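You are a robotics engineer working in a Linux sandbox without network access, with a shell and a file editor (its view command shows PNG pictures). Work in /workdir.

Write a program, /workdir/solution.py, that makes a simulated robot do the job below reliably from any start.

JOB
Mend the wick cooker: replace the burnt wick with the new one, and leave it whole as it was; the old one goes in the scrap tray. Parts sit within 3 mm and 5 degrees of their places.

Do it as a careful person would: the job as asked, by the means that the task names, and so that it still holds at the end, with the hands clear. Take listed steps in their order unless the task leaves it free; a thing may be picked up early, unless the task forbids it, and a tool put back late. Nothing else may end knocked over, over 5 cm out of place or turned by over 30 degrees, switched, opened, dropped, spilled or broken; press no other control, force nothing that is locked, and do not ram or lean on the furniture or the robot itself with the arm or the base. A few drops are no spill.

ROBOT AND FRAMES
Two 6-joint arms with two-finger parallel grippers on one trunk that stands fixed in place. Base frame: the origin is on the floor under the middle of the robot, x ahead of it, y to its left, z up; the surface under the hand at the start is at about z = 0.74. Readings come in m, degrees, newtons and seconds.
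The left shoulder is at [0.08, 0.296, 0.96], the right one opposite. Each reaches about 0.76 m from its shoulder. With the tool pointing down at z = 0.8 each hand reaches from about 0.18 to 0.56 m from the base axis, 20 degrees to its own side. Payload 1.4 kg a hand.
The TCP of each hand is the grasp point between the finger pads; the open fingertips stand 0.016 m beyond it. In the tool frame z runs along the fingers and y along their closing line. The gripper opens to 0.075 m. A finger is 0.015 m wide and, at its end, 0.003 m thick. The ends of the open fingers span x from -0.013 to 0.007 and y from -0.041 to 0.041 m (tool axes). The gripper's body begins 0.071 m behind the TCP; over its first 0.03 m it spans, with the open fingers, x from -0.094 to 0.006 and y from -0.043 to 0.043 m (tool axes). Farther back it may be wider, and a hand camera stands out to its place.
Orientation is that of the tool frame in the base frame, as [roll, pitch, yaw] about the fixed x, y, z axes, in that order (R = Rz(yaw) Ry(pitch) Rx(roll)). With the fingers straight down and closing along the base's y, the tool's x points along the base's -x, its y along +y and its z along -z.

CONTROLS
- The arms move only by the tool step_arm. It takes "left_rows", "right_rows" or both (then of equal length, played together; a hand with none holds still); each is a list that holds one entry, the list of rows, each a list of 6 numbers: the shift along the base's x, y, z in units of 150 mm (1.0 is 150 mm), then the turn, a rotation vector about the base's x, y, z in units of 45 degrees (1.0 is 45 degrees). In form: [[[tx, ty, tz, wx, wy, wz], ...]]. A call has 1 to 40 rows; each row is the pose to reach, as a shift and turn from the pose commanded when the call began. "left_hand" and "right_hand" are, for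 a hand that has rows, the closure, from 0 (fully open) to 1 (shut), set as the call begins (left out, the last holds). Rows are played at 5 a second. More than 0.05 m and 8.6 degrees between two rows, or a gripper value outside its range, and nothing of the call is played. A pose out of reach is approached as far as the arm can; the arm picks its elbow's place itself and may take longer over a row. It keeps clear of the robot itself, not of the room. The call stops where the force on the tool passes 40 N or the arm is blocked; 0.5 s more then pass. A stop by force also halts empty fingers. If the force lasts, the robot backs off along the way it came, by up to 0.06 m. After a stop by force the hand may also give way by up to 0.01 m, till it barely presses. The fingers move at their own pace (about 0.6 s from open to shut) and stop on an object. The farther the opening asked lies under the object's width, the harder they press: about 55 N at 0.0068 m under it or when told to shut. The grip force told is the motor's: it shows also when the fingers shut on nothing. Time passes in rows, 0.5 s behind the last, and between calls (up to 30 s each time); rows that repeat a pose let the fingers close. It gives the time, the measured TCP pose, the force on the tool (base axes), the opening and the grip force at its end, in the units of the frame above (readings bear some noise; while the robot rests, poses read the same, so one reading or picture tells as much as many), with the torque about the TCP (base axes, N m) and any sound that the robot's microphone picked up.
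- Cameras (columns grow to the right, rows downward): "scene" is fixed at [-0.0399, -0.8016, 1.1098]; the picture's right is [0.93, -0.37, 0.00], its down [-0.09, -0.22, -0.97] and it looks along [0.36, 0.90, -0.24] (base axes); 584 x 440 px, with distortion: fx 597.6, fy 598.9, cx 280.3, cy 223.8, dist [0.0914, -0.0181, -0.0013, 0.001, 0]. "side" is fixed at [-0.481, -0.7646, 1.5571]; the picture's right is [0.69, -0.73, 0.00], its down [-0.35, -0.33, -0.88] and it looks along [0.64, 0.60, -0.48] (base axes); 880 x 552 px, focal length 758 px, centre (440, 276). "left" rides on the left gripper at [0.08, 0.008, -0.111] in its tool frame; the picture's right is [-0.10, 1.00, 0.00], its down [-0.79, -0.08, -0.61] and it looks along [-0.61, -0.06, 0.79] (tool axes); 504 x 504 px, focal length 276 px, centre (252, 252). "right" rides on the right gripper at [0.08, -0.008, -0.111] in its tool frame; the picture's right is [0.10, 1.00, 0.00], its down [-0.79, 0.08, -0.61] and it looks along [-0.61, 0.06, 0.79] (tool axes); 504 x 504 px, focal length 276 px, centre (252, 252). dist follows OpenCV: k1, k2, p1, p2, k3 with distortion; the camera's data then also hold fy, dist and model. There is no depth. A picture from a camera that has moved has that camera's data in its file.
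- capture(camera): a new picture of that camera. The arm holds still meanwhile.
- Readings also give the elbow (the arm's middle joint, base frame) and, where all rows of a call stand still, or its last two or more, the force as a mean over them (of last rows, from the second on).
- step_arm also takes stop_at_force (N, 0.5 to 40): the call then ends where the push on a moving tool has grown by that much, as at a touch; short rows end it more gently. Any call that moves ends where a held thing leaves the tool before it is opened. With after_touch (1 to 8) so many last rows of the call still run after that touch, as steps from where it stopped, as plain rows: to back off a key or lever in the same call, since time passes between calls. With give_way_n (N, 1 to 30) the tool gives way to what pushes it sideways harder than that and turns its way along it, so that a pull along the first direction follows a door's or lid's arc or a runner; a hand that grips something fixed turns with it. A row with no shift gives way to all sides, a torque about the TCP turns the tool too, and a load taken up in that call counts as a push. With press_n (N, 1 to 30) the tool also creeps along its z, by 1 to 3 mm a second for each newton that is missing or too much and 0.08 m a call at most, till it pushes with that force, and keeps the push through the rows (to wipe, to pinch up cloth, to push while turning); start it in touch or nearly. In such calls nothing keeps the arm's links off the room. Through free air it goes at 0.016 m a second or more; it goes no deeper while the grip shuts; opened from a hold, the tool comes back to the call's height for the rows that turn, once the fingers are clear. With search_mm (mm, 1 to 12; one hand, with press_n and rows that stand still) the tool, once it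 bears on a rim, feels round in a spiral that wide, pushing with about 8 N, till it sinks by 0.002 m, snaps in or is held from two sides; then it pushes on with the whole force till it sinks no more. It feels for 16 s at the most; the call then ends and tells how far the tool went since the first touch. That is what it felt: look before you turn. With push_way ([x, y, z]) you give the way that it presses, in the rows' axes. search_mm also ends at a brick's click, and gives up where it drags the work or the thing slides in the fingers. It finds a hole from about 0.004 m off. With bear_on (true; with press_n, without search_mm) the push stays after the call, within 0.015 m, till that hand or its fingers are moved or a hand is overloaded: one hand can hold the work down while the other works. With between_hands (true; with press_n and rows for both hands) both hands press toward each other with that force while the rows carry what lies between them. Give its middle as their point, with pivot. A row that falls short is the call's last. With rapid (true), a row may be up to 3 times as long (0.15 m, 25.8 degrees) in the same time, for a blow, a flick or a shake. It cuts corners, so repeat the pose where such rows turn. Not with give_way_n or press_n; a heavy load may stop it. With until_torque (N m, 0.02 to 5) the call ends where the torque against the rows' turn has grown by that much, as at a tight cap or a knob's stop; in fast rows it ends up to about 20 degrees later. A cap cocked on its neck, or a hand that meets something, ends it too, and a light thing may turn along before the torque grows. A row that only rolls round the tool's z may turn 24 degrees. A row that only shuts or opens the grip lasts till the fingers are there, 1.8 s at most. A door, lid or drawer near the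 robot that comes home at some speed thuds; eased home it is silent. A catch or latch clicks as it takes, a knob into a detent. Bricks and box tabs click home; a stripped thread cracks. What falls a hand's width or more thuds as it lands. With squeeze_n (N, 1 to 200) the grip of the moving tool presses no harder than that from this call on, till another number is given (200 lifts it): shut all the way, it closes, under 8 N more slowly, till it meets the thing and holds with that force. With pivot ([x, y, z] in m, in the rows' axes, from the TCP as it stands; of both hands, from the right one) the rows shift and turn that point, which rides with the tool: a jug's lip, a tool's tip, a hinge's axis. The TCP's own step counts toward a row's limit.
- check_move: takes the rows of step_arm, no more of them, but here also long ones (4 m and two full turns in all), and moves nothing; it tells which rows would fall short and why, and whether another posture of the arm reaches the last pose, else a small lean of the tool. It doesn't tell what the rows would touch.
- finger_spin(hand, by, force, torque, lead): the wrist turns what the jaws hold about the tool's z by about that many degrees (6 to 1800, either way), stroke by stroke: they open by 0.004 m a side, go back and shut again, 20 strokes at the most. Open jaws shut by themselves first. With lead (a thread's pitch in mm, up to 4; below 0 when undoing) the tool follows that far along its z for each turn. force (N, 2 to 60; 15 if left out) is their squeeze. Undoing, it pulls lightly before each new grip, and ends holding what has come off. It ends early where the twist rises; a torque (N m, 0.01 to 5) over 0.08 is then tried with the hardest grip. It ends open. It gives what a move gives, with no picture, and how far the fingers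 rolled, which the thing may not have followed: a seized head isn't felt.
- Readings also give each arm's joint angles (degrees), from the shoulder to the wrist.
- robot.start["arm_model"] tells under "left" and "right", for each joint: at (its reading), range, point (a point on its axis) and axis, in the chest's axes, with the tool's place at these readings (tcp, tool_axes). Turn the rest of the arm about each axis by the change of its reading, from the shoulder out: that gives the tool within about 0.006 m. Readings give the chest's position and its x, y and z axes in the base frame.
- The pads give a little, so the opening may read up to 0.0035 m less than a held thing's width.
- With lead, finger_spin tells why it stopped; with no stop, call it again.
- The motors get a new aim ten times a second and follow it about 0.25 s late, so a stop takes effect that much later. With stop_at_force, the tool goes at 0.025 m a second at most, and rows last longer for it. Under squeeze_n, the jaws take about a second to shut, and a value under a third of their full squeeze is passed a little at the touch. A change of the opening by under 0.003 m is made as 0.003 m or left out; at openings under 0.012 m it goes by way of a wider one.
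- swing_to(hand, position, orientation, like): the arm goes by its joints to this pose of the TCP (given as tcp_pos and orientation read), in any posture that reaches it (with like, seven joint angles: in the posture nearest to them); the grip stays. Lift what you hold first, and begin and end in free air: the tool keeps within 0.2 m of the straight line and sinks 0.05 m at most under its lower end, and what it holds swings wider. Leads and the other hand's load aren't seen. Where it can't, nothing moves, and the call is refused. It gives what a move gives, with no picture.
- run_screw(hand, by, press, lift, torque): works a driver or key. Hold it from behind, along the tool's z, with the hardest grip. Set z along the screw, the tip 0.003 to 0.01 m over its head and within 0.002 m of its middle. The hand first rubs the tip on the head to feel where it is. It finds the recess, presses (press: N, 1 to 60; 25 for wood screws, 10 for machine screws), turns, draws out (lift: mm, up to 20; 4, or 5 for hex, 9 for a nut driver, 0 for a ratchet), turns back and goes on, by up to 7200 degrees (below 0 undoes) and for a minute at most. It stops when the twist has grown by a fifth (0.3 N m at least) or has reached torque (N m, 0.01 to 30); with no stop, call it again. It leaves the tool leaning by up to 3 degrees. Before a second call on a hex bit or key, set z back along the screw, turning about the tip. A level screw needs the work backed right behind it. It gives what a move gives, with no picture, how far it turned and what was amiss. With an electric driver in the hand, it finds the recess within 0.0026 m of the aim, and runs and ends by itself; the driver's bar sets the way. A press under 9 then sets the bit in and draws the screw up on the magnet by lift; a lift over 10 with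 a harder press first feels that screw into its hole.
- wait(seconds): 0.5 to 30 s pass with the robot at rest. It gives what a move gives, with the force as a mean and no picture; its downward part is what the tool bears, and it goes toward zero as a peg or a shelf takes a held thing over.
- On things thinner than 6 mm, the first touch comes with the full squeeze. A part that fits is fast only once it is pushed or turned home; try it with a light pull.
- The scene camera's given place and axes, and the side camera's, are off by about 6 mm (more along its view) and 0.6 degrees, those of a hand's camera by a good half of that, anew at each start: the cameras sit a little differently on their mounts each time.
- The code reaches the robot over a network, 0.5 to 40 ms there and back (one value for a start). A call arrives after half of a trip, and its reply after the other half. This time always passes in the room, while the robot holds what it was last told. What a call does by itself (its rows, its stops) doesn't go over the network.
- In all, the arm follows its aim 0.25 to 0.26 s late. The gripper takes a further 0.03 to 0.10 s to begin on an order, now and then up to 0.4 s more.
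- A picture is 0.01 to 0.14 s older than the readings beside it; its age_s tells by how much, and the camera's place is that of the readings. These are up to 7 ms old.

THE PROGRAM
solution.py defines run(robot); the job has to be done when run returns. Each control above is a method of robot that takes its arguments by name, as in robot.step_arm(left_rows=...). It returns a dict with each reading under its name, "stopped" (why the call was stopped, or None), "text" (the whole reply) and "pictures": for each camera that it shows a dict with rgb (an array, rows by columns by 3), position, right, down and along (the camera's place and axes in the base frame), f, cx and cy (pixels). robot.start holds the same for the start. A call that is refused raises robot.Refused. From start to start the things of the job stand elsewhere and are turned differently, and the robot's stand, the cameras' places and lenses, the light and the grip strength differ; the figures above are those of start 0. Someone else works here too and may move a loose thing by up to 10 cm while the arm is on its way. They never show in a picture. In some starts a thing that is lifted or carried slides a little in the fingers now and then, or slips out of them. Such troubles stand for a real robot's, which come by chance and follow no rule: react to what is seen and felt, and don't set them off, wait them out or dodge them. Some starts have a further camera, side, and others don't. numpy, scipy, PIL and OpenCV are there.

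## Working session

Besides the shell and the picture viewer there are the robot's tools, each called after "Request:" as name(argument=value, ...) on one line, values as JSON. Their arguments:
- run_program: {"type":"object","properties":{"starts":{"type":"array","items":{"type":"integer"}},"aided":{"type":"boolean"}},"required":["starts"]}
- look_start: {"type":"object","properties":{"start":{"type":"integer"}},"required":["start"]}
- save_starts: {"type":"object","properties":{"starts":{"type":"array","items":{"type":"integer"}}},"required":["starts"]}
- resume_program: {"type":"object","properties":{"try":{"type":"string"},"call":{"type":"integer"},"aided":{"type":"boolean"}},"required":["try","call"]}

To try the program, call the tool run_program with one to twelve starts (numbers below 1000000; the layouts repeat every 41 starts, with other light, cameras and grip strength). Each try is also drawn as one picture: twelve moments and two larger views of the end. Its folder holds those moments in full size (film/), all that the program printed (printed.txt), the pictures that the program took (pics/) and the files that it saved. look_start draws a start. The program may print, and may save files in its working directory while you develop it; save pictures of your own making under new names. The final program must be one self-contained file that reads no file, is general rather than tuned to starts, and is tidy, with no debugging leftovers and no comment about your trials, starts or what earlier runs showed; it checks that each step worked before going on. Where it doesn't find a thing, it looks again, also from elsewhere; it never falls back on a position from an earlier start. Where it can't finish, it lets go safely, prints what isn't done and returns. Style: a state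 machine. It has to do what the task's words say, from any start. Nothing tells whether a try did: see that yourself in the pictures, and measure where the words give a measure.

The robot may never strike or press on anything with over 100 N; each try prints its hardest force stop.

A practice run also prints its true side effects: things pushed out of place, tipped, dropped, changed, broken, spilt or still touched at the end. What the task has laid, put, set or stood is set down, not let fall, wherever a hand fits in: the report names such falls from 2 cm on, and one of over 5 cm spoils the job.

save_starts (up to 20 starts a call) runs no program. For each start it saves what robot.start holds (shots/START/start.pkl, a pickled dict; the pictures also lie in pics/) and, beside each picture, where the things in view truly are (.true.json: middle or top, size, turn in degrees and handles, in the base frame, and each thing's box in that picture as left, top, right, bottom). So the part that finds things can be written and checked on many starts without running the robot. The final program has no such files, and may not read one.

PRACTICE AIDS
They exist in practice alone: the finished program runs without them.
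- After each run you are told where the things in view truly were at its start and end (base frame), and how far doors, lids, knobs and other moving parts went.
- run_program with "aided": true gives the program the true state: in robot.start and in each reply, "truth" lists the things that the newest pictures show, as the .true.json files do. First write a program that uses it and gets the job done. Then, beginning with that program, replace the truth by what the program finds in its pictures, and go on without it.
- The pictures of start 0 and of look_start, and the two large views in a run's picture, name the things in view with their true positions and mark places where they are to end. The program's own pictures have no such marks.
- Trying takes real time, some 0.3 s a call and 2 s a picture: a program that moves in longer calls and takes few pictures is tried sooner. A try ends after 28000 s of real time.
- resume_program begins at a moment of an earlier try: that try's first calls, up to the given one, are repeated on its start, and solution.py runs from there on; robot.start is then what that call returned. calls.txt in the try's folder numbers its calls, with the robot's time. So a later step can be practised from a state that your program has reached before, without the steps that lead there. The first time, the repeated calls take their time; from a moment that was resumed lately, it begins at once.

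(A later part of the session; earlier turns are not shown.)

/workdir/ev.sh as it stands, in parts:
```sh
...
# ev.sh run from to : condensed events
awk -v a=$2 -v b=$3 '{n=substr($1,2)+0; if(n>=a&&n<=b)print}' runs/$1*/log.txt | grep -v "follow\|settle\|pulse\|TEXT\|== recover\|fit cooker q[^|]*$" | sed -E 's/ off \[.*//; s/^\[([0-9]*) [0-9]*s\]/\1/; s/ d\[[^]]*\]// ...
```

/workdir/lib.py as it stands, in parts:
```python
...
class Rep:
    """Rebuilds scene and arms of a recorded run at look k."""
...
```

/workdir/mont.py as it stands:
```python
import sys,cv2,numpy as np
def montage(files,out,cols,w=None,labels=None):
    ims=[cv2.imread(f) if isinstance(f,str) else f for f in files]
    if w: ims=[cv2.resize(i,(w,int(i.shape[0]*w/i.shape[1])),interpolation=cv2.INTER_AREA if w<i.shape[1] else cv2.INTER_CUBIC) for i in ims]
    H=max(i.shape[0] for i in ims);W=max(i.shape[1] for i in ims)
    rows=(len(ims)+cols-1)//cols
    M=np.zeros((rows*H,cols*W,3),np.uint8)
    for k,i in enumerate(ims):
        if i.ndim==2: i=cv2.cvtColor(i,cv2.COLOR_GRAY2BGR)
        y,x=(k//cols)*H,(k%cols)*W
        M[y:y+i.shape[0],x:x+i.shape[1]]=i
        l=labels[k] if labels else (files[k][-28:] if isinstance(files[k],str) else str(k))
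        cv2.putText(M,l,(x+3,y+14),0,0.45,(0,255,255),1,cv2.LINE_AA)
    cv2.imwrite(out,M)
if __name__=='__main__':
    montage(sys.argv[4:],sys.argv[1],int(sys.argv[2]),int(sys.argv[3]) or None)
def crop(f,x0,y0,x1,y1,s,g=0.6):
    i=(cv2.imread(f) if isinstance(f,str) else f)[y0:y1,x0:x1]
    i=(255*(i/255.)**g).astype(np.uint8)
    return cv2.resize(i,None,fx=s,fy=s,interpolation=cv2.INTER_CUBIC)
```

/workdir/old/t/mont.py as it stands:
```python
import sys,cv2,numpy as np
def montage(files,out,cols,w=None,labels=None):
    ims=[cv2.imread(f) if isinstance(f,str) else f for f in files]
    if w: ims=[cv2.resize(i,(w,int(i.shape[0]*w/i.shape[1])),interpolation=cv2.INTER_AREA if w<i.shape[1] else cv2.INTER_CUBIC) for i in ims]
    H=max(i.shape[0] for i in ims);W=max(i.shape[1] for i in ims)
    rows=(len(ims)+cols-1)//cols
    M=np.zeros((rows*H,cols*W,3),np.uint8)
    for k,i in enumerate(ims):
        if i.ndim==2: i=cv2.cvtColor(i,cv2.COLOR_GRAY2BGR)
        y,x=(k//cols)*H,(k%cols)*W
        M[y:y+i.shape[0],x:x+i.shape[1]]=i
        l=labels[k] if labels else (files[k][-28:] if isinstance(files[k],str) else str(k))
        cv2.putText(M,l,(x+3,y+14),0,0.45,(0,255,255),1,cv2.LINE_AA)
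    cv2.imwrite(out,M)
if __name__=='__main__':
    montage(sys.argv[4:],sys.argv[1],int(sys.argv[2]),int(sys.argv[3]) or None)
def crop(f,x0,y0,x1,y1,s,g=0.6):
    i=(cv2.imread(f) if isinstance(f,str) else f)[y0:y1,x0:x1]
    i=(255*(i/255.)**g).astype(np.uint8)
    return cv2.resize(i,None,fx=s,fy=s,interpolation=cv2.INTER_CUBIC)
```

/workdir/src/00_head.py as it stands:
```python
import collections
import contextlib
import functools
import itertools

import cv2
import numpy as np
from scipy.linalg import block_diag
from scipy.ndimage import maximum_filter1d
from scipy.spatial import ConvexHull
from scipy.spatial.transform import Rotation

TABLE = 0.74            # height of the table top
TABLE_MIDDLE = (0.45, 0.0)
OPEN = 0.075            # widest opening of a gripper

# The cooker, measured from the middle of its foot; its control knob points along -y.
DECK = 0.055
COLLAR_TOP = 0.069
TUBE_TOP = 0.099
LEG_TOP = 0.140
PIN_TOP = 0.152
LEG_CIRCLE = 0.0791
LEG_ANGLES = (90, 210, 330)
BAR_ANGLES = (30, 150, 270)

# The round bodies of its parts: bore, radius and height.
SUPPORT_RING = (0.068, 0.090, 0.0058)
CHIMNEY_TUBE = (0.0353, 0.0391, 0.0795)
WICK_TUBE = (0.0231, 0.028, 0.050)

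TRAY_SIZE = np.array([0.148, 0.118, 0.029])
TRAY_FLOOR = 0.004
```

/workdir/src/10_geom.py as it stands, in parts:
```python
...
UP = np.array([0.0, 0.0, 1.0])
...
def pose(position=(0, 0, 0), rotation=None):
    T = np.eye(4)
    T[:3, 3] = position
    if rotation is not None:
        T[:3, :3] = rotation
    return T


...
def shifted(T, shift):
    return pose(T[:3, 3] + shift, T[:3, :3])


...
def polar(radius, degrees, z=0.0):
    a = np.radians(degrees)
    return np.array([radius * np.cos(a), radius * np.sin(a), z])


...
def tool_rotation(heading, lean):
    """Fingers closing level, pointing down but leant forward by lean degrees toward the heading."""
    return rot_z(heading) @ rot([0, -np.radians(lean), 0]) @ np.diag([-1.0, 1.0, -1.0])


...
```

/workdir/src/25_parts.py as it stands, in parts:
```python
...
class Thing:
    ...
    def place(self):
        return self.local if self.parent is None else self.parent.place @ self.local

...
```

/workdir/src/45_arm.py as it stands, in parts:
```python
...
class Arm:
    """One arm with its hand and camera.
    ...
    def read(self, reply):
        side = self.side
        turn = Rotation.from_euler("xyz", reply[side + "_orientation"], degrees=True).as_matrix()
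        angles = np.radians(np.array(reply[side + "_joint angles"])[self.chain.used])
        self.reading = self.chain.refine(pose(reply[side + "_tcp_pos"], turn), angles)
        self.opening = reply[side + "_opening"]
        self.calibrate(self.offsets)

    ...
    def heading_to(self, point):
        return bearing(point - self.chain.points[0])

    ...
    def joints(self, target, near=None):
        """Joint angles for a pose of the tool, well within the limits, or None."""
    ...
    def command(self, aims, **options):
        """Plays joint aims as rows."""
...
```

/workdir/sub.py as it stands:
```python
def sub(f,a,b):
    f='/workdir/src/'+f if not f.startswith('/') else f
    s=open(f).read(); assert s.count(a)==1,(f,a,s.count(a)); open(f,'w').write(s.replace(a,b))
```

Request:
run_program(starts=[282,287,288,289,290,291,292,293])

```text
start 282: the program ran to its end; ended at 997 s after 611 calls; force stops 0; side effects: none; picture: runs/019_start282/film.png
truly, at the start (base frame, m): wick cooker middle [0.291, 0.105, 0.816], turned -65.0 degrees; new wick middle [0.403, -0.134, 0.765], turned -130.0 degrees; burner chimney middle [0.298, 0.108, 0.844], turned -65.0 degrees; pan support middle [0.299, 0.108, 0.897], turned -65.0 degrees; burnt wick middle [0.298, 0.108, 0.82], turned -65.0 degrees; stove scrap top [0.25, -0.13, 0.744], turned -90.0 degrees; scrap tray middle [0.25, -0.13, 0.754], turned -90.0 degrees; cooker leaflet middle [0.655, 0.082, 0.873], turned -95.0 degrees
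truly, at the end (base frame, m): wick cooker middle [0.291, 0.105, 0.816], turned -65.0 degrees; new wick middle [0.299, 0.108, 0.82], turned -87.0 degrees; burner chimney middle [0.297, 0.108, 0.844], turned -65.0 degrees; pan support middle [0.299, 0.109, 0.897], turned -65.0 degrees; burnt wick middle [0.25, -0.129, 0.769], turned -73.0 degrees; stove scrap top [0.25, -0.13, 0.744], turned -90.0 degrees
set_down: the left arm stopped in row 5 (left hand): the held thing left the tool; the commanded pose is now the measured one
set_down: TEST DROP chimney r154 z70
fit: the new wick doesn't enter its seat
fit: the new wick doesn't enter its seat
fit: the new wick doesn't enter its seat
fit: the new wick doesn't enter its seat
fit: TEST DROP pan support r172 z88
The cooker has its new wick and is whole again; the burnt wick is in the scrap tray.
calls 611 looks 136 robot s 997.1 real s 1437 cpu 71

start 287: the program ran to its end; ended at 1943 s after 403 calls; force stops 0; side effects: stove wick burnt was dropped, not set down; picture: runs/019_start287/film.png
truly, at the start (base frame, m): wick cooker middle [0.351, 0.197, 0.816], turned -120.0 degrees; new wick middle [0.327, 0.008, 0.765], turned -27.0 degrees; burner chimney middle [0.358, 0.193, 0.844], turned -120.0 degrees; pan support middle [0.358, 0.192, 0.897], turned -120.0 degrees; burnt wick middle [0.358, 0.193, 0.82], turned -120.0 degrees; stove scrap top [0.25, -0.13, 0.744], turned -90.0 degrees; scrap tray middle [0.25, -0.13, 0.754], turned -90.0 degrees; cooker leaflet middle [0.627, 0.169, 0.873], turned -94.0 degrees
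truly, at the end (base frame, m): wick cooker middle [0.351, 0.197, 0.816], turned -120.0 degrees; new wick middle [0.327, 0.008, 0.765], turned -27.0 degrees; burner chimney middle [0.325, 0.577, 0.789], turned -52.0 degrees; pan support middle [0.412, 0.433, 0.757], turned -68.0 degrees; burnt wick middle [0.181, -0.007, 0.765], turned -132.0 degrees; stove scrap top [0.25, -0.13, 0.744], turned -90.0 degrees
set_down: TEST DROP burnt wick r36 z125
find: the burnt wick can't be found
find: the burnt wick can't be found
find: the burnt wick can't be found
find: the burnt wick can't be found
find: the burnt wick can't be found
find: the burnt wick can't be found
Not done: the pan support isn't in its place; the chimney isn't in its place; the burnt wick isn't in its place; the new wick isn't in its place
calls 403 looks 156 robot s 1942.7 real s 2546 cpu 895

start 288: the program ran to its end; ended at 948 s after 426 calls; force stops 0; side effects: none; picture: runs/019_start288/film.png
truly, at the start (base frame, m): wick cooker middle [0.455, 0.27, 0.816], turned -126.0 degrees; new wick middle [0.551, 0.068, 0.765], turned 54.0 degrees; burner chimney middle [0.461, 0.266, 0.844], turned -126.0 degrees; pan support middle [0.462, 0.265, 0.897], turned -126.0 degrees; burnt wick middle [0.461, 0.266, 0.82], turned -126.0 degrees; stove scrap top [0.4, -0.08, 0.744], turned -90.0 degrees; scrap tray middle [0.4, -0.08, 0.754], turned -90.0 degrees
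truly, at the end (base frame, m): wick cooker middle [0.455, 0.27, 0.816], turned -125.0 degrees; new wick middle [0.46, 0.265, 0.82], turned 74.0 degrees; burner chimney middle [0.46, 0.265, 0.844], turned -126.0 degrees; pan support middle [0.462, 0.265, 0.897], turned -125.0 degrees; burnt wick middle [0.395, -0.081, 0.769], turned -25.0 degrees; stove scrap top [0.4, -0.08, 0.744], turned -90.0 degrees
set_down: TEST DROP burnt wick r82 z95
fit: TEST DROP pan support r35 z181
take: the left hand has no clear way
take: the left hand has no clear way
The cooker has its new wick and is whole again; the burnt wick is in the scrap tray.
calls 426 looks 129 robot s 948.4 real s 1345 cpu 232

start 289: the program ran to its end; ended at 1568 s after 382 calls; force stops 0; side effects: stove wick on the floor; picture: runs/019_start289/film.png
truly, at the start (base frame, m): wick cooker middle [0.51, 0.355, 0.816], turned -156.0 degrees; new wick middle [0.526, 0.109, 0.765], turned -12.0 degrees; burner chimney middle [0.513, 0.348, 0.844], turned -156.0 degrees; pan support middle [0.513, 0.347, 0.897], turned -156.0 degrees; burnt wick middle [0.513, 0.348, 0.82], turned -156.0 degrees; stove scrap top [0.4, -0.03, 0.744], turned -90.0 degrees; scrap tray middle [0.4, -0.03, 0.754], turned -90.0 degrees
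truly, at the end (base frame, m): wick cooker middle [0.51, 0.355, 0.816], turned -156.0 degrees; new wick middle [0.978, 0.684, 0.028], turned -107.0 degrees; burner chimney middle [0.353, 0.466, 0.789], turned -152.0 degrees; pan support middle [0.446, 0.617, 0.757], turned -110.0 degrees; burnt wick middle [0.396, -0.027, 0.769], turned 130.0 degrees; stove scrap top [0.4, -0.03, 0.744], turned -90.0 degrees
set_down: TEST DROP pan support r186 z101
fit: TEST DROP new wick r47 z125
find: the new wick can't be found
find: the new wick can't be found
find: the new wick can't be found
find: the new wick can't be found
find: the new wick can't be found
find: the new wick can't be found
Not done: the pan support isn't in its place; the chimney isn't in its place; the new wick isn't in its place
calls 382 looks 153 robot s 1567.8 real s 2147 cpu 793

start 290: the program ran to its end; ended at 765 s after 311 calls; force stops 0; side effects: stove chimney on the floor; picture: runs/019_start290/film.png
truly, at the start (base frame, m): wick cooker middle [0.461, 0.144, 0.816], turned -123.0 degrees; new wick middle [0.555, -0.217, 0.765], turned -53.0 degrees; burner chimney middle [0.468, 0.14, 0.844], turned -123.0 degrees; pan support middle [0.468, 0.14, 0.897], turned -123.0 degrees; burnt wick middle [0.468, 0.14, 0.82], turned -123.0 degrees; stove scrap top [0.4, -0.18, 0.744], turned -90.0 degrees; scrap tray middle [0.4, -0.18, 0.754], turned -90.0 degrees
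truly, at the end (base frame, m): wick cooker middle [0.461, 0.144, 0.816], turned -123.0 degrees; new wick middle [0.468, 0.141, 0.82], turned -11.0 degrees; burner chimney middle [0.77, -0.44, 0.039], turned 71.0 degrees; pan support middle [0.509, 0.325, 0.757], turned -90.0 degrees; burnt wick middle [0.402, -0.182, 0.769], turned -179.0 degrees; stove scrap top [0.4, -0.18, 0.744], turned -90.0 degrees; scrap tray middle [0.4, -0.18, 0.754], turned -90.0 degrees
set_down: TEST DROP pan support r190 z179
take: the new wick isn't where it was
fit: the left arm stopped in row 7 (left hand): the held thing left the tool; the commanded pose is now the measured one
fit: TEST DROP chimney r91 z121
reconsider: there is no way to move the chimney
reconsider: there is no way to move the chimney
reconsider: there is no way to move the chimney
reconsider: there is no way to move the chimney
Not done: the pan support isn't in its place; the chimney isn't in its place
calls 311 looks 100 robot s 765.0 real s 1124 cpu 190

start 291: the program ran to its end; ended at 821 s after 350 calls; force stops 0; side effects: none; picture: runs/019_start291/film.png
truly, at the start (base frame, m): wick cooker middle [0.434, 0.181, 0.816], turned -71.0 degrees; new wick middle [0.487, -0.067, 0.765], turned -176.0 degrees; burner chimney middle [0.441, 0.183, 0.844], turned -71.0 degrees; pan support middle [0.441, 0.184, 0.897], turned -71.0 degrees; burnt wick middle [0.441, 0.183, 0.82], turned -71.0 degrees; stove scrap top [0.3, -0.18, 0.744], turned -90.0 degrees; scrap tray middle [0.3, -0.18, 0.754], turned -90.0 degrees
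truly, at the end (base frame, m): wick cooker middle [0.434, 0.181, 0.816], turned -71.0 degrees; new wick middle [0.441, 0.184, 0.82], turned -47.0 degrees; burner chimney middle [0.441, 0.183, 0.844], turned -71.0 degrees; pan support middle [0.442, 0.183, 0.897], turned -71.0 degrees; burnt wick middle [0.3, -0.179, 0.769], turned -110.0 degrees; stove scrap top [0.3, -0.18, 0.744], turned -90.0 degrees; scrap tray middle [0.3, -0.18, 0.754], turned -90.0 degrees
set_down: TEST DROP pan support r139 z178
set_down: the left arm stopped in row 7 (left hand): the held thing left the tool; the commanded pose is now the measured one
take: the new wick isn't where it was
fit: TEST DROP new wick r107 z90
The cooker has its new wick and is whole again; the burnt wick is in the scrap tray.
calls 350 looks 117 robot s 820.5 real s 1124 cpu 190

start 292: the program ran to its end; ended at 927 s after 458 calls; force stops 0; side effects: none; picture: runs/019_start292/film.png
truly, at the start (base frame, m): wick cooker middle [0.472, 0.242, 0.816], turned -132.0 degrees; new wick middle [0.393, 0.034, 0.765], turned 122.0 degrees; burner chimney middle [0.478, 0.237, 0.844], turned -132.0 degrees; pan support middle [0.479, 0.236, 0.897], turned -132.0 degrees; burnt wick middle [0.478, 0.237, 0.82], turned -132.0 degrees; stove scrap top [0.4, -0.13, 0.744], turned -90.0 degrees; scrap tray middle [0.4, -0.13, 0.754], turned -90.0 degrees
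truly, at the end (base frame, m): wick cooker middle [0.472, 0.242, 0.816], turned -132.0 degrees; new wick middle [0.478, 0.237, 0.82], turned 155.0 degrees; burner chimney middle [0.477, 0.236, 0.844], turned -132.0 degrees; pan support middle [0.479, 0.236, 0.897], turned -132.0 degrees; burnt wick middle [0.399, -0.129, 0.769], turned 109.0 degrees; stove scrap top [0.4, -0.13, 0.744], turned -90.0 degrees
set_down: TEST DROP burnt wick r94 z95
take: the burnt wick has been moved
take: the burnt wick has been moved
take: the burnt wick isn't where it was
take: the burnt wick has been moved
fit: TEST DROP chimney r46 z131
The cooker has its new wick and is whole again; the burnt wick is in the scrap tray.
calls 458 looks 148 robot s 926.5 real s 1245 cpu 153

start 293: the program ran to its end; ended at 317 s after 166 calls; force stops 0; side effects: none; picture: runs/019_start293/film.png
truly, at the start (base frame, m): wick cooker middle [0.441, 0.12, 0.816], turned -79.0 degrees; new wick middle [0.414, -0.037, 0.765], turned -89.0 degrees; burner chimney middle [0.448, 0.121, 0.844], turned -79.0 degrees; pan support middle [0.449, 0.122, 0.897], turned -79.0 degrees; burnt wick middle [0.448, 0.121, 0.82], turned -79.0 degrees; stove scrap top [0.35, -0.18, 0.744], turned -90.0 degrees; scrap tray middle [0.35, -0.18, 0.754], turned -90.0 degrees
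truly, at the end (base frame, m): wick cooker middle [0.441, 0.12, 0.816], turned -79.0 degrees; new wick middle [0.447, 0.121, 0.82], turned -74.0 degrees; burner chimney middle [0.063, 0.196, 0.084], turned -55.0 degrees; pan support middle [0.525, 0.374, 0.757], turned -20.0 degrees; burnt wick middle [0.353, -0.18, 0.769], turned -113.0 degrees; stove scrap top [0.35, -0.18, 0.744], turned -90.0 degrees; scrap tray middle [0.35, -0.18, 0.754], turned -90.0 degrees
fit: TEST DROP chimney r103 z95
reconsider: there is no way to move the chimney
reconsider: there is no way to move the chimney
reconsider: there is no way to move the chimney
reconsider: there is no way to move the chimney
Not done: the pan support isn't in its place; the chimney isn't in its place
calls 166 looks 56 robot s 316.6 real s 463 cpu 52
```

```bash
cd /workdir && n=$(grep -m1 "doesn't enter" runs/019_start282/log.txt | sed -E 's/^\[([0-9]+).*/\1/'); echo $n; awk -v a=$((n-62)) -v b=$((n+12)) '{n=substr($1,2)+0; if(n>=a&&n<=b)print}' runs/019_start282/log.txt | grep -v "follow\|TEXT\|fit cooker" | sed -E 's/ off \[.*//; s/ d\[[^]]*\]//g; s/ +/ /g; s/ [0-9]+s\]//' | cut -c1-110
```

```text
199
[140 LOOK 47 right [285.5 113.8 900.0]
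[140 fit new wick q0.80 REL[0.3 -1.6 124.1] tilt0.1 turn98.8
[143 LOOK 48 right [288.4 116.4 890.6]
[143 fit new wick q0.80 REL[-2.4 2.6 114.8] tilt0.5 turn98.9
[152 settle 5.3->2.6 in 9 [-1.3 -1.8 -4.3 0.6 -0.1 0.0]
[153 LOOK 49 right [289.8 115.2 884.0]
[153 fit new wick q0.81 REL[-1.0 2.0 108.3] tilt0.6 turn98.9
[161 settle 3.6->6.7 in 8 [-2.5 -4.7 -6.8 0.0 -0.3 -0.2]
[162 LOOK 50 right [289.9 118.1 886.7]
[162 fit new wick q0.79 REL[-3.0 4.4 110.8] tilt0.3 turn99.1
[170 settle 6.9->2.3 in 8 [-0.3 -1.6 -4.1 0.9 -0.8 0.0]
[171 LOOK 51 right [287.9 115.5 883.9]
[171 fit new wick q0.79 REL[-1.3 0.9 108.1] tilt1.2 turn98.9
[179 settle 1.7->10.4 in 8 [-4.1 -7.2 -10.1 -0.8 -0.2 -0.1]
[180 LOOK 52 right [291.2 120.3 889.9]
[180 fit new wick q0.75 REL[-4.5 6.9 114.2] tilt0.7 turn99.1
[183 settle 11.6->1.2 in 3 [0.1 0.1 -2.0 1.0 -0.3 -0.0]
[184 LOOK 53 right [288.3 113.4 881.7]
[184 fit new wick q0.79 REL[-0.1 -0.1 105.9] tilt1.0 turn99.0
[185 pulse want [-1.0 0.0 -2.9] got [-0.2 4.3 0.3]
[186 pulse want [-0.8 -3.7 -0.5] got [-1.5 -4.4 2.6]
[187 pulse want [0.6 0.1 -3.0] got [0.8 2.4 -0.6]
[188 pulse want [-0.0 -1.8 -0.2] got [0.5 -0.9 4.2]
[189 pulse want [-0.7 -1.3 -3.0] got [0.6 1.6 -1.8]
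[190 pulse want [-1.0 -2.5 -0.4] got [-0.8 -2.1 3.0]
[191 pulse want [-0.4 -0.9 -3.0] got [0.5 1.9 -1.5]
[192 pulse want [-0.7 -2.3 -0.3] got [0.1 -1.8 3.7]
[193 pulse want [-1.1 -1.0 -3.0] got [-1.7 0.8 -3.5]
[194 pulse want [0.6 -1.2 -0.1] got [-0.2 0.2 4.7]
[195 pulse want [0.7 -1.2 -0.1] got [1.2 0.6 4.9]
[196 pulse want [0.0 -2.0 -0.2] got [1.2 0.6 5.0]
[197 pulse want [-1.2 -2.5 -0.4] got [-1.4 -2.6 4.7]
[198 pulse want [-0.1 -0.7 -2.9] got [1.3 2.7 1.9]
[199 LOOK 54 right [288.6 116.6 909.4]
[199 fit new wick q0.78 REL[-2.5 3.0 133.5] tilt0.2 turn99.0
[199 !!TROUBLE the new wick doesn't enter its seat
[199 == recover left
[199 == recover right
[200 grip r 0 -> 0.0545
[201 LOOK 55 right [289.9 119.8 915.9]
[201 fit new wick q0.79 REL[-4.8 5.9 140.1] tilt0.9 turn99.0
[201 plan new wick right cost 0.3 lean 19 swing -0 to cooker [287.2 113.5 794.9]
[201 == seat right 
[205 LOOK 56 right [287.2 113.9 896.4]
[205 fit new wick q0.81 REL[-0.2 -0.2 120.6] tilt1.0 turn97.8
[208 LOOK 57 right [287.6 115.0 885.7]
[208 fit new wick q0.79 REL[-1.5 1.4 109.8] tilt0.2 turn97.6
```

```bash
cd /workdir && cat > t26.py <<'EOF'
from lib import *
r=Rep('019_start282'); P=[p for p in r.rec['pulses'] if p[0]=='right' and p[5]=='new wick']
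print(len(P),np.degrees(P[0][4]))
for p in P[8:62]: print(' '.join(f'{a:5.2f}>{b:5.2f}' + ('*' if s else ' ') if abs(a)>.04 or abs(b)>.08 else ' '*12 for a,b,s in zip(np.degrees(p[1]),np.degrees(p[2]),p[3])).rstrip())
EOF
python3 t26.py
```

```text
240 [61.13 40.14 73.05 48.24 89.17 -1.94]
                           0.00>-1.01   0.46> 1.51  -0.44>-0.42
             -0.72>-0.06   2.29> 0.24  -2.21>-0.84
                           1.74>-0.41* -1.28>-0.38  -0.09>-0.19
             -0.69>-0.05*  2.29> 0.27* -1.48>-0.68*  0.05> 0.05   0.05> 0.02
                           1.69> 0.60*  0.00> 0.17  -0.12>-0.11
                           0.93>-0.76   0.00> 0.62
             -0.73>-0.05*  2.29> 0.56* -1.58>-0.72   0.04>-0.00   0.06> 0.01
                           1.21>-0.14*  0.00> 0.44   0.12> 0.23*
 0.00> 0.09                1.01>-0.34*  0.00> 0.44
             -0.74>-0.55*  2.29> 0.44* -1.67>-0.72   0.10> 0.01
                           2.29> 0.97* -1.07>-0.38   0.10> 0.20*
              0.58> 1.60   0.00>-1.21   0.52> 1.23                0.17> 0.15*
             -1.41>-0.05   2.29> 0.99  -1.84>-1.30
             -0.84> 0.01*  0.00>-0.87   0.79> 1.94
             -1.45>-0.74*  2.29> 0.66  -2.29>-1.32  -0.08>-0.09
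                           0.00>-0.81*  0.35> 0.96  -0.05>-0.11
             -0.97>-0.09   2.29> 1.04* -2.04>-1.40   0.05> 0.02
                           0.00>-1.26   0.47> 1.68
             -0.90>-0.07*  2.29> 0.58  -2.07>-1.02               -0.04>-0.39
              0.00> 0.09*  0.00>-1.10*  0.60> 1.81                0.37> 0.12
             -0.82>-0.08*  2.29> 0.57* -2.21>-0.83  -0.05>-0.20   0.11> 0.02
             -0.88>-0.53*  2.29> 0.41* -2.08>-0.78   0.09> 0.18   0.12> 0.15*
                           1.89> 0.30* -1.37>-0.26
                           1.53>-0.60* -1.06>-0.35* -0.17>-0.30
             -0.36> 0.04   0.00>-0.50*  0.00> 0.10   0.30> 0.30
                           0.00>-0.88*  0.34> 1.39   0.13> 0.00
 0.06> 0.18  -1.03>-0.22*  2.56> 0.44* -2.53>-1.31  -0.10>-0.21*  0.15> 0.13
                           0.00>-0.83*  0.85> 2.03   0.38> 0.33
-0.14>-0.08  -0.98>-0.31*  2.48> 0.77* -2.66>-1.37  -0.22>-0.40   0.05>-0.04
                           0.00>-1.09   0.37> 1.37   0.32> 0.32   0.10> 0.09*
-0.05>-0.07  -0.87>-0.02   2.21> 0.51  -1.92>-0.98  -0.13>-0.31
                           0.00>-0.84*  0.63> 1.46   0.13> 0.05
             -0.93>-0.05*  2.34> 0.50* -2.15>-1.00   0.13> 0.02
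                           0.00>-1.04*  0.55> 1.51   0.17> 0.13*
 0.04> 0.23  -1.02>-0.13*  2.50> 1.03* -2.20>-1.10                0.04> 0.02
 0.00> 0.15                0.00>-1.17   0.17> 1.28   0.38> 0.30
                           0.00>-1.07   0.17> 0.92   0.44> 0.46   0.17> 0.08
-0.39>-0.37                0.00>-1.20   0.42> 1.03  -0.76>-0.79
                           0.00>-1.21   0.66> 1.98   0.07> 0.03
-0.05> 0.04  -1.45>-0.84*  3.25> 1.16  -3.00>-1.76                0.04> 0.02
              0.75> 1.83   0.00>-1.14   0.00> 0.34   0.17> 0.12
             -0.58> 0.04   0.00>-0.42   0.77> 1.83   0.07>-0.04
                           0.00>-0.93  -0.85> 0.07
             -1.16>-0.04*  2.29> 0.67  -2.01>-0.95*
                           0.00>-0.85*  0.34> 0.94   0.12> 0.19*
             -1.11>-0.22*  2.29> 0.37* -1.92>-0.69
 0.00>-0.15* -1.08>-0.70*  2.29> 1.29* -1.73>-0.74  -0.03>-0.08
                           0.00>-0.38   0.32> 1.28  -0.31>-0.32
             -0.86>-0.05   2.11> 0.83  -2.29>-1.33   0.18> 0.02
                           0.00>-0.68   0.00> 0.16   0.35> 0.35*
 0.00>-0.10*               0.00>-0.79   0.51> 1.48   0.15> 0.03
             -0.82>-0.06*  2.29> 0.50  -2.27>-1.20  -0.05>-0.29*
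             -0.89>-0.12*  2.29>-0.01* -1.86>-0.82
                           1.29>-0.05*  0.00> 0.36   0.07> 0.09
```

```bash
cd /workdir && grep "follow r\|TEXT" runs/019_start282/log.txt | sed -E 's/ run.*//; s/ +/ /g; s/\.[0-9]([] ])/\1/g' | awk '{n=substr($1,2)+0; if(n<145||n>430)print}' | cut -c1-140 | head -50; python3 - <<'EOF'
import pickle
r=pickle.load(open('/workdir/runs/019_start282/rec.pkl','rb'))
for n,k,rep,held in r['calls']:
    if rep.get('stopped') or n in (142,): print(n,rep['text'][:1500]); print()
EOF
```

```text
[5 7s] follow r 3 err [0 0 1] jerr [0 -2 -0 -0 0 0]
[6 11s] follow r 12 err [-1 3 -1] jerr [2 -3 7 1 0 5]
[17 39s] follow r 21 err [0 2 2] jerr [-2 0 -6 0 -8 -3]
[19 43s] follow r 10 err [1 -1 -0] jerr [-1 2 -0 -2 3 -1]
[21 47s] follow r 13 err [0 1 -0] jerr [3 1 0 2 -0 0]
[34 68s] !!TEXT stopped in row 5 (left hand): the held thing left the tool; the commanded pose is now the measured one []
[40 88s] follow r 26 err [-2 -2 -2] jerr [2 6 -5 13 2 2]
[42 101s] follow r 26 err [3 0 -1] jerr [3 6 -3 -0 -1 4]
[90 213s] follow r 15 err [3 2 -5] jerr [3 24 -37 21 1 -3]
[92 219s] follow r 22 err [-4 4 -1] jerr [4 11 -16 12 -8 1]
[94 227s] follow r 27 err [-1 -0 -1] jerr [3 5 -2 6 10 -1]
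[124 292s] follow r 18 err [-3 2 -5] jerr [3 9 -1 6 -3 1]
[125 294s] follow r 4 err [-2 0 -4] jerr [2 8 -4 6 0 2]
[128 297s] follow r 2 err [1 1 -1] jerr [0 9 -11 8 -0 -0]
[130 300s] follow r 5 err [-0 0 -1] jerr [1 6 -6 5 0 0]
[134 304s] follow r 3 err [2 0 -1] jerr [-0 10 -14 11 -0 -0]
[135 306s] follow r 6 err [3 0 -1] jerr [-0 10 -14 10 -0 -0]
[137 308s] follow r 1 err [4 1 4] jerr [-0 2 -15 12 0 -0]
[138 316s] follow r 31 err [-0 1 -1] jerr [1 8 -12 9 -2 -5]
[139 318s] follow r 1 err [-0 1 -3] jerr [0 9 -9 5 -0 -0]
[141 319s] follow r 1 err [0 3 5] jerr [1 4 -20 13 -1 -1]
[142 322s] follow r 5 err [1 3 5] jerr [1 0 -13 7 0 -1]
[144 324s] follow r 2 err [-0 2 -1] jerr [1 10 -14 9 -1 -3]
[431 712s] follow r 2 err [0 0 -4] jerr [-0 16 -18 15 0 0]
[432 713s] follow r 1 err [0 0 -5] jerr [0 16 -15 11 0 0]
[434 715s] follow r 1 err [0 1 -5] jerr [0 15 -15 9 -0 0]
[435 717s] follow r 3 err [0 1 -3] jerr [0 11 -12 7 -0 0]
[480 775s] follow r 11 err [0 1 2] jerr [0 8 -21 21 -1 0]
[483 780s] follow r 7 err [1 1 -3] jerr [-1 11 -13 7 -0 -0]
[485 782s] follow r 2 err [2 2 0] jerr [-0 13 -25 13 -0 -1]
[486 788s] follow r 26 err [-2 1 -3] jerr [2 2 4 3 6 2]
[558 905s] follow r 27 err [-5 6 -0] jerr [4 14 -22 12 -11 5]
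[560 912s] follow r 28 err [-4 1 -1] jerr [2 -0 4 4 9 -4]
[609 991s] follow r 22 err [-0 2 -2] jerr [0 9 -1 -0 -7 -0]
[611 997s] follow r 22 err [-0 1 -0] jerr [2 3 -3 6 3 -1]
34 time_s: 68.4
left_tcp_pos: [0.3128, 0.0839, 0.9571]
left_orientation: [-176.4, 24.1, 148.0]
left_wrist_force: [0.7, -0.6, -1.1]
left_moment: [0.01, -0.04, 0.02]
left_opening: 0.0
left_grasp_force: 38.7
left_joint angles: [39.4, 0.6, 0.0, 110.0, 45.0, 89.4, 6.7]
left_elbow: [0.0778, 0.286, 1.224]
right_tcp_pos: [0.2451, -0.4841, 1.03]
right_orientation: [178.7, 12.5, 132.5]
right_wrist_force: [-0.5, 0.3, -0.4]
right_moment: [0.0, 0.02, 0.0]
right_opening: 0.0101
right_grasp_force: 0.1
right_joint angles: [-45.8, -3.3, 0.0, 95.6, 75.2, 89.0, 1.7]
right_elbow: [0.0629, -0.303, 1.224]
left joints allow a turn about the tool's z of: [130.0, -110.0]
chest position: [-0.0, 0.0, 0.96]
chest axes: [[1.0, 0.0, 0.0], [0.0, 1.0, 0.0], [0.0, 0.0, 1.0]]
stopped in row 5 (left hand): the held thing left the tool; the commanded pose is now the measured one

142 time_s: 321.7
left_tcp_pos: [0.2594, 0.4875, 1.0363]
left_orientation: [-178.1, 16.6, -134.5]
left_wrist_force: [0.4, 0.3, -0.2]
left_moment: [0.05, 0.03, -0.02]
left_opening: 0.075
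left_grasp_force: 0.1
left_joint angles: [-44.4, -4.2, 0.0, 95.2, 72.4, 88.4, 1.1]
left_elbow: [0.0609, 0.3009, 1.2227]
right_tcp_pos: [0.2964, 0.1166, 0.8958]
right_orientation: [178.2, 21.2, -121.2]
right_wrist_force: [-2.8, -3.3, -1.7]
right_moment: [0.03, 0.0, -0.05]
right_opening: 0.0545
right_grasp_force: 28.8
right_joint angles: [59.9, 38.0, 0.0, 73.1, 47.6, 88.6, 1.0]
right_elbow: [0.1518, -0.1421, 1.1681]
right joints allow a turn about the tool's z of: [120.0, -120.0]
chest position: [-0.0, 0.0, 0.96]
chest axes: [[1.0, 0.0, 0.0], [0.0, 1.0, 0.0], [0.0, 0.0, 1.0]]
```

```bash
cd /workdir && cat > t27.py <<'EOF'
from lib import *
for d in sorted(glob.glob('runs/01[46789]*')):
    rec=pickle.load(open(d+'/rec.pkl','rb')); stops=[(n,rep['stopped'][:34]) for n,k,rep,h in rec['calls'] if rep.get('stopped')]
    s=''
    for side in('left','right'):
        P=[p for p in rec['pulses'] if p[0]==side]
        if len(P)<3: continue
        W=np.degrees([p[1] for p in P]); G=np.degrees([p[2] for p in P]); z=np.abs(W)<.04
        m=[G[z[:,j],j].mean() if z[:,j].any() else 0 for j in range(6)]
        s+=f' {side[0]}{len(P):3d} '+' '.join(f'{x*10:3.0f}' for x in m[1:4])
    print(d[5:].replace('start',''),s,[(n,t[15:20]) for n,t in stops] or '')
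EOF
python3 t27.py
```

```text
014_212  l  3  -0  -0   0 [(84, '12 (l')]
014_215  [(34, '10 (l')]
014_216  l 34  -0  -1  -0 
014_217  l 48  -0  -0   0 r  3  -0   0   0 
014_221  l 30   0  -0   0 
014_227  l 25   0  -0   0 
014_228  l 22   0  -0   0 
014_231  l 16   0   0   0 
014_232  l 30  -0  -0   0 
014_234  l 31   0   0   0 r  3   0  -0   0 
014_235  l 29  -0  -0  -1 
014_238  l 27  -0  -0   0 
016_246  l 38  -0  -0  -0 
016_250  l 20   0   0   0 
016_251  l 40   0   0  -0 [(114, '9 (le')]
016_252  l 22   0  -0   0 
016_254  [(34, '7 (le')]
016_260  l 53   0  -0   0 
017_261  l  6  -0   0   0 
017_263  l 10   0  -0   0 r 10  -2  -1   1 
017_264  l 95  -0   2  -0 r  5  -0   0  -0 [(132, '10 (r')]
017_265  l  4  -0  -0   0 r  3   0  -0   0 [(54, '14 (l')]
017_266  l 45  -0  -0  -0 r  5  -0  -0   0 
017_271  l 16  -0  -0  -0 r 16   0  -1   0 
017_274  l 25   0  -0   0 r 14   0   1  -0 
017_277  
018_261  l 41  -0   0   0 
018_278  
018_280  r 12  -0  -0  -0 
018_281  l 33  -0  -0   0 r 22   0   0   1 [(110, '13 (l')]
018_282  
018_283  l 15   0  -0   0 
018_284  l 19  -0  -0   0 
018_286  
019_282  l 34  -0  -0  -0 r241   0  -9   2 [(34, '5 (le')]
019_287  
019_288  l 48  -0  -0   0 r  9   0  -0   0 
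019_289  l  5   0  -0   0 
019_290  l 22  -0  -0   0 [(144, '7 (le')]
019_291  l 19   0   0  -0 r  3  -0  -0   1 [(111, '7 (le')]
019_292  l 47  -0   0   0 r  9  -0  -0   0 
019_293  l 17  -0  -0  -0 
```

```bash
cd /workdir && python3 - <<'EOF'
import pickle,numpy as np
np.set_printoptions(suppress=True,precision=4,linewidth=200)
for s in range(0,41,4):
    S=pickle.load(open(f'shots/{s}/start.pkl','rb'))
    print(s,*[S[a+b] for a in('left','right') for b in('_tcp_pos','_orientation')],S['right_joint angles'])
print([k for k in S]); print({k:(v if k in('at','tcp','range') else '') for k,v in S['arm_model']['right'].items()})
EOF
```

```text
0 [0.3108, 0.2484, 1.0279] [180.0, 0.8, 179.7] [0.3988, -0.2974, 0.8828] [-179.9, 0.9, -178.4] [0.6, 26.5, 0.0, 94.0, 58.6, 90.1, -1.0]
4 [0.3155, 0.2451, 1.0282] [178.9, 0.9, 179.3] [0.4002, -0.3022, 0.883] [-178.8, 1.0, -178.9] [0.3, 26.6, 0.0, 93.7, 58.7, 91.2, -0.9]
8 [0.2917, 0.1721, 1.0287] [179.5, 1.3, 179.3] [0.3998, -0.3024, 0.8831] [-178.8, 0.9, -178.8] [0.3, 26.6, 0.0, 93.8, 58.7, 91.2, -0.9]
12 [0.3186, 0.2329, 1.029] [-178.5, 0.7, 179.5] [0.3994, -0.3031, 0.8825] [-178.8, 0.9, -179.0] [0.1, 26.6, 0.0, 93.9, 58.6, 91.1, -0.9]
16 [0.3181, 0.2339, 1.0284] [-178.9, 0.6, 179.4] [0.3973, -0.3019, 0.8825] [-178.8, 0.4, -178.7] [0.4, 26.6, 0.0, 94.0, 59.0, 91.2, -0.9]
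20 [0.2849, 0.2809, 1.0279] [179.2, 1.1, 179.5] [0.399, -0.305, 0.8833] [-179.4, 0.8, -179.6] [-0.4, 26.5, 0.0, 93.8, 58.8, 90.6, -0.8]
24 [0.2448, 0.1149, 1.0307] [-178.4, -0.1, 179.1] [0.3979, -0.3047, 0.8836] [-178.8, 0.7, -179.3] [-0.1, 26.4, 0.0, 94.0, 58.9, 91.2, -0.8]
28 [0.2984, 0.1493, 1.0278] [-178.9, 0.5, 179.4] [0.3969, -0.3066, 0.8831] [-178.8, 0.3, -179.4] [-0.4, 26.5, 0.0, 94.0, 59.1, 91.2, -1.0]
32 [0.2803, 0.1812, 1.0289] [-178.7, 0.6, 179.3] [0.3981, -0.3019, 0.8834] [-178.8, 0.6, -178.8] [0.4, 26.5, 0.0, 93.9, 59.0, 91.2, -0.8]
36 [0.2906, 0.1669, 1.0289] [-179.3, 0.8, 179.5] [0.2576, -0.0948, 1.0281] [179.9, 0.9, -179.2] [40.7, 10.2, 0.0, 82.4, 86.7, 90.5, 39.9]
40 [0.2826, 0.1829, 1.028] [-179.9, 1.0, 179.2] [0.2566, -0.0853, 1.0284] [178.3, -0.1, -179.1] [41.2, 11.2, 0.0, 81.3, 86.5, 88.7, 40.3]
['stopped', 'text', 'time_s', 'left_tcp_pos', 'left_orientation', 'left_wrist_force', 'left_moment', 'left_opening', 'left_grasp_force', 'left_joint angles', 'left_elbow', 'right_tcp_pos', 'right_orientation', 'right_wrist_force', 'right_moment', 'right_opening', 'right_grasp_force', 'right_joint angles', 'right_elbow', 'chest position', 'chest axes', 'pictures', 'arm_model']
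{'at': [41.17, 11.16, 0.0, 81.28, 86.49, 88.65, 40.26], 'range': [[-148.0, 173.0], [-88.0, 118.0], [0.0, 0.0], [2.0, 175.0], [-88.0, 88.0], [2.0, 178.0], [-118.0, 118.0]], 'point': '', 'axis': '', 'slides': '', 'tcp': [0.2565, -0.0852, 0.0683], 'tool_axes': ''}
```

```bash
cd /workdir && cat > ex_sag.py <<'EOF'


import pickle as _pk
def run(robot):
    out=[]; rng=np.random.default_rng(1)
    for side in('left','right'):
        arm=Arm(robot,side); S=robot.start
        r=robot.swing_to(hand=side,position=S[side+'_tcp_pos'],orientation=S[side+'_orientation'],like=S[side+'_joint angles'])
        q0=arm.q; arm.read(r); print(side,np.degrees(arm.q-q0).round(2),r['time_s'],r['stopped'],r['text'].split('\n')[-1][:150])
        sg=1 if side=='left' else -1
        def T(h,r_,z,lean,sw): return pose([*(arm.chain.points[0]+polar(r_,h))[:2],z],tool_rotation(h+sw,lean))
        arm.command([arm.joints(shifted(arm.place,(1.03-arm.place[2,3])*UP))]); arm.command([arm.joints(T(60*sg,.3,1.03,15,0))])
        n=0
        while n<14:
            q=arm.joints(T(sg*rng.uniform(60,75),rng.uniform(.3,.62),rng.uniform(.84,1.0),rng.uniform(0,45),rng.uniform(-40,40)))
            if q is None or q[2]<.7: continue
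            n+=1; row=[q]
            way=np.radians(4)*rng.choice([-1,1],6); way[2]=-way[1]
            for s in(1,-1):
                try: arm.command([q+s*way]*3+list(np.linspace(q+s*way,q,6))+[q]*3)
                except Trouble as t: print(t); break
                row.append(arm.q-q)
            else: out.append((side,*row,way))
    _pk.dump(out,open('sag.pkl','wb'))
EOF
cat src/00_head.py src/10_geom.py src/20_shape.py src/25_parts.py src/30_view.py src/40_chain.py src/45_arm.py ex_sag.py > solution.py
```

```text
(no output)
```

Request:
run_program(starts=[282,0,8])

```text
start 282: the program crashed; ended at 2 s after 3 calls; force stops 0; side effects: none; picture: runs/020_start282/film.png
truly, at the start (base frame, m): wick cooker middle [0.291, 0.105, 0.816], turned -65.0 degrees; new wick middle [0.403, -0.134, 0.765], turned -130.0 degrees; burner chimney middle [0.298, 0.108, 0.844], turned -65.0 degrees; pan support middle [0.299, 0.108, 0.897], turned -65.0 degrees; burnt wick middle [0.298, 0.108, 0.82], turned -65.0 degrees; stove scrap top [0.25, -0.13, 0.744], turned -90.0 degrees; scrap tray middle [0.25, -0.13, 0.754], turned -90.0 degrees; cooker leaflet middle [0.655, 0.082, 0.873], turned -95.0 degrees
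truly, at the end (base frame, m): wick cooker middle [0.291, 0.105, 0.816], turned -65.0 degrees; new wick middle [0.403, -0.134, 0.765], turned -130.0 degrees; burner chimney middle [0.298, 0.108, 0.844], turned -65.0 degrees; pan support middle [0.299, 0.108, 0.897], turned -65.0 degrees; burnt wick middle [0.298, 0.108, 0.82], turned -65.0 degrees; stove scrap top [0.25, -0.13, 0.744], turned -90.0 degrees; scrap tray middle [0.25, -0.13, 0.754], turned -90.0 degrees; cooker leaflet middle [0.655, 0.082, 0.873], turned -95.0 degrees
left [-0.04  0.01 -0.01 -0.01  0.    0.03] 0.8 None chest axes: [[1.0, 0.0, 0.0], [0.0, 1.0, 0.0], [0.0, 0.0, 1.0]]
Traceback (most recent call last):
  File "solution.py", line 1077, in run
    arm.command([arm.joints(shifted(arm.place,(1.03-arm.place[2,3])*UP))]); arm.command([arm.joints(T(60*sg,.3,1.03,15,0))])
                                                                            ~~~~~~~~~~~^^^^^^^^^^^^^^^^^^^^^^^^^^^^^^^^^^^^^
  File "solution.py", line 989, in command
    reply = self.robot.step_arm(**{self.side + "_rows": [rows]}, **options)
Refused: row 9 steps farther than a row can; nothing moved

start 0: the program crashed; ended at 100 s after 32 calls; force stops 0; side effects: none; picture: runs/020_start0/film.png
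truly, at the start (base frame, m): wick cooker middle [0.351, 0.197, 0.816], turned -120.0 degrees; new wick middle [0.327, 0.008, 0.765], turned -27.0 degrees; burner chimney middle [0.358, 0.193, 0.844], turned -120.0 degrees; pan support middle [0.358, 0.192, 0.897], turned -120.0 degrees; burnt wick middle [0.358, 0.193, 0.82], turned -120.0 degrees; scrap tray middle [0.25, -0.13, 0.754], turned -90.0 degrees; cooker leaflet middle [0.627, 0.169, 0.873], turned -94.0 degrees
truly, at the end (base frame, m): wick cooker middle [0.351, 0.197, 0.816], turned -120.0 degrees; new wick middle [0.327, 0.008, 0.765], turned -27.0 degrees; burner chimney middle [0.358, 0.193, 0.844], turned -120.0 degrees; pan support middle [0.358, 0.192, 0.897], turned -120.0 degrees; burnt wick middle [0.358, 0.193, 0.82], turned -120.0 degrees; scrap tray middle [0.25, -0.13, 0.754], turned -90.0 degrees; porch pot middle [0.65, 0.59, 0.795], turned -70.0 degrees; basting pot lid middle [0.23, 1.1, 0.755], turned -90.0 degrees
left [-0.05 -0.03  0.02 -0.07  0.03  0.03] 0.8 None chest axes: [[1.0, 0.0, 0.0], [0.0, 1.0, 0.0], [0.0, 0.0, 1.0]]
right [ 0.01  0.01 -0.02 -0.01 -0.    0.01] 100.3 None chest axes: [[1.0, 0.0, 0.0], [0.0, 1.0, 0.0], [0.0, 0.0, 1.0]]
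Traceback (most recent call last):
  File "solution.py", line 1077, in run
    arm.command([arm.joints(shifted(arm.place,(1.03-arm.place[2,3])*UP))]); arm.command([arm.joints(T(60*sg,.3,1.03,15,0))])
    ~~~~~~~~~~~^^^^^^^^^^^^^^^^^^^^^^^^^^^^^^^^^^^^^^^^^^^^^^^^^^^^^^^^^^^
  File "solution.py", line 980, in command
    aim = np.clip(aim - self.offsets, *(self.chain.limits + [0.005, -0.005]).T)
                  ~~~~^~~~~~~~~~~~~~
TypeError: unsupported operand type(s) for -: 'NoneType' and 'float'

start 8: the program crashed; ended at 2 s after 3 calls; force stops 0; side effects: none; picture: runs/020_start8/film.png
truly, at the start (base frame, m): wick cooker middle [0.389, 0.145, 0.816], turned -45.0 degrees; new wick middle [0.497, -0.065, 0.765], turned -139.0 degrees; burner chimney middle [0.394, 0.15, 0.844], turned -45.0 degrees; pan support middle [0.395, 0.15, 0.897], turned -45.0 degrees; burnt wick middle [0.394, 0.15, 0.82], turned -45.0 degrees; stove scrap top [0.35, -0.13, 0.744], turned -90.0 degrees; scrap tray middle [0.35, -0.13, 0.754], turned -90.0 degrees
truly, at the end (base frame, m): wick cooker middle [0.389, 0.145, 0.816], turned -45.0 degrees; new wick middle [0.497, -0.065, 0.765], turned -139.0 degrees; burner chimney middle [0.394, 0.15, 0.844], turned -45.0 degrees; pan support middle [0.395, 0.15, 0.897], turned -45.0 degrees; burnt wick middle [0.394, 0.15, 0.82], turned -45.0 degrees; stove scrap top [0.35, -0.13, 0.744], turned -90.0 degrees; scrap tray middle [0.35, -0.13, 0.754], turned -90.0 degrees
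left [-0.03 -0.02  0.04 -0.07  0.02  0.03] 1.3 None chest axes: [[1.0, 0.0, 0.0], [0.0, 1.0, 0.0], [0.0, 0.0, 1.0]]
Traceback (most recent call last):
  File "solution.py", line 1077, in run
    arm.command([arm.joints(shifted(arm.place,(1.03-arm.place[2,3])*UP))]); arm.command([arm.joints(T(60*sg,.3,1.03,15,0))])
                                                                            ~~~~~~~~~~~^^^^^^^^^^^^^^^^^^^^^^^^^^^^^^^^^^^^^
  File "solution.py", line 989, in command
    reply = self.robot.step_arm(**{self.side + "_rows": [rows]}, **options)
Refused: row 8 steps farther than a row can; nothing moved
```

```bash
cd /workdir && python3 - <<'EOF'
from sub import sub
f='/workdir/ex_sag.py'
sub(f,"arm.command([arm.joints(shifted(arm.place,(1.03-arm.place[2,3])*UP))]); arm.command([arm.joints(T(60*sg,.3,1.03,15,0))])",
"go=lambda q:arm.command(list(np.linspace(arm.aim,q,2+int(np.abs(q-arm.aim).max()/.06))))\n        go(arm.joints(T(arm.heading_to(arm.place[:3,3]),.28,1.03,15,0))); go(arm.joints(T(60*sg,.3,1.03,15,0)))")
sub(f,"try: arm.command([q+s*way]*3","try: go(q+s*way); arm.command([q+s*way]*2")
sub(f,"rng.uniform(.84,1.0)","rng.uniform(.88,1.0)")
EOF
cat src/00_head.py src/10_geom.py src/20_shape.py src/25_parts.py src/30_view.py src/40_chain.py src/45_arm.py ex_sag.py > solution.py
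```

```text
(no output)
```

Request:
run_program(starts=[282,8])

```text
start 282: the program ran to its end; ended at 293 s after 118 calls; force stops 0; side effects: none; picture: runs/021_start282/film.png
truly, at the start (base frame, m): wick cooker middle [0.291, 0.105, 0.816], turned -65.0 degrees; new wick middle [0.403, -0.134, 0.765], turned -130.0 degrees; burner chimney middle [0.298, 0.108, 0.844], turned -65.0 degrees; pan support middle [0.299, 0.108, 0.897], turned -65.0 degrees; burnt wick middle [0.298, 0.108, 0.82], turned -65.0 degrees; stove scrap top [0.25, -0.13, 0.744], turned -90.0 degrees; scrap tray middle [0.25, -0.13, 0.754], turned -90.0 degrees; cooker leaflet middle [0.655, 0.082, 0.873], turned -95.0 degrees
truly, at the end (base frame, m): wick cooker middle [0.291, 0.105, 0.816], turned -65.0 degrees; new wick middle [0.403, -0.134, 0.765], turned -130.0 degrees; burner chimney middle [0.298, 0.108, 0.844], turned -65.0 degrees; pan support middle [0.299, 0.108, 0.897], turned -65.0 degrees; burnt wick middle [0.298, 0.108, 0.82], turned -65.0 degrees; stove scrap top [0.25, -0.13, 0.744], turned -90.0 degrees
left [-0.04  0.01 -0.01 -0.01  0.    0.03] 0.8 None chest axes: [[1.0, 0.0, 0.0], [0.0, 1.0, 0.0], [0.0, 0.0, 1.0]]
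right [ 0.01  0.03 -0.01  0.02  0.02  0.  ] 147.7 None chest axes: [[1.0, 0.0, 0.0], [0.0, 1.0, 0.0], [0.0, 0.0, 1.0]]

start 8: the program ran to its end; ended at 292 s after 118 calls; force stops 0; side effects: none; picture: runs/021_start8/film.png
truly, at the start (base frame, m): wick cooker middle [0.389, 0.145, 0.816], turned -45.0 degrees; new wick middle [0.497, -0.065, 0.765], turned -139.0 degrees; burner chimney middle [0.394, 0.15, 0.844], turned -45.0 degrees; pan support middle [0.395, 0.15, 0.897], turned -45.0 degrees; burnt wick middle [0.394, 0.15, 0.82], turned -45.0 degrees; stove scrap top [0.35, -0.13, 0.744], turned -90.0 degrees; scrap tray middle [0.35, -0.13, 0.754], turned -90.0 degrees
truly, at the end (base frame, m): wick cooker middle [0.389, 0.145, 0.816], turned -45.0 degrees; new wick middle [0.497, -0.065, 0.765], turned -139.0 degrees; burner chimney middle [0.394, 0.15, 0.844], turned -45.0 degrees; pan support middle [0.395, 0.15, 0.897], turned -45.0 degrees; burnt wick middle [0.394, 0.15, 0.82], turned -45.0 degrees; stove scrap top [0.35, -0.13, 0.744], turned -90.0 degrees
left [-0.03 -0.02  0.04 -0.07  0.02  0.03] 1.3 None chest axes: [[1.0, 0.0, 0.0], [0.0, 1.0, 0.0], [0.0, 0.0, 1.0]]
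right [-0.01 -0.02  0.   -0.02  0.   -0.01] 147.2 None chest axes: [[1.0, 0.0, 0.0], [0.0, 1.0, 0.0], [0.0, 0.0, 1.0]]
```

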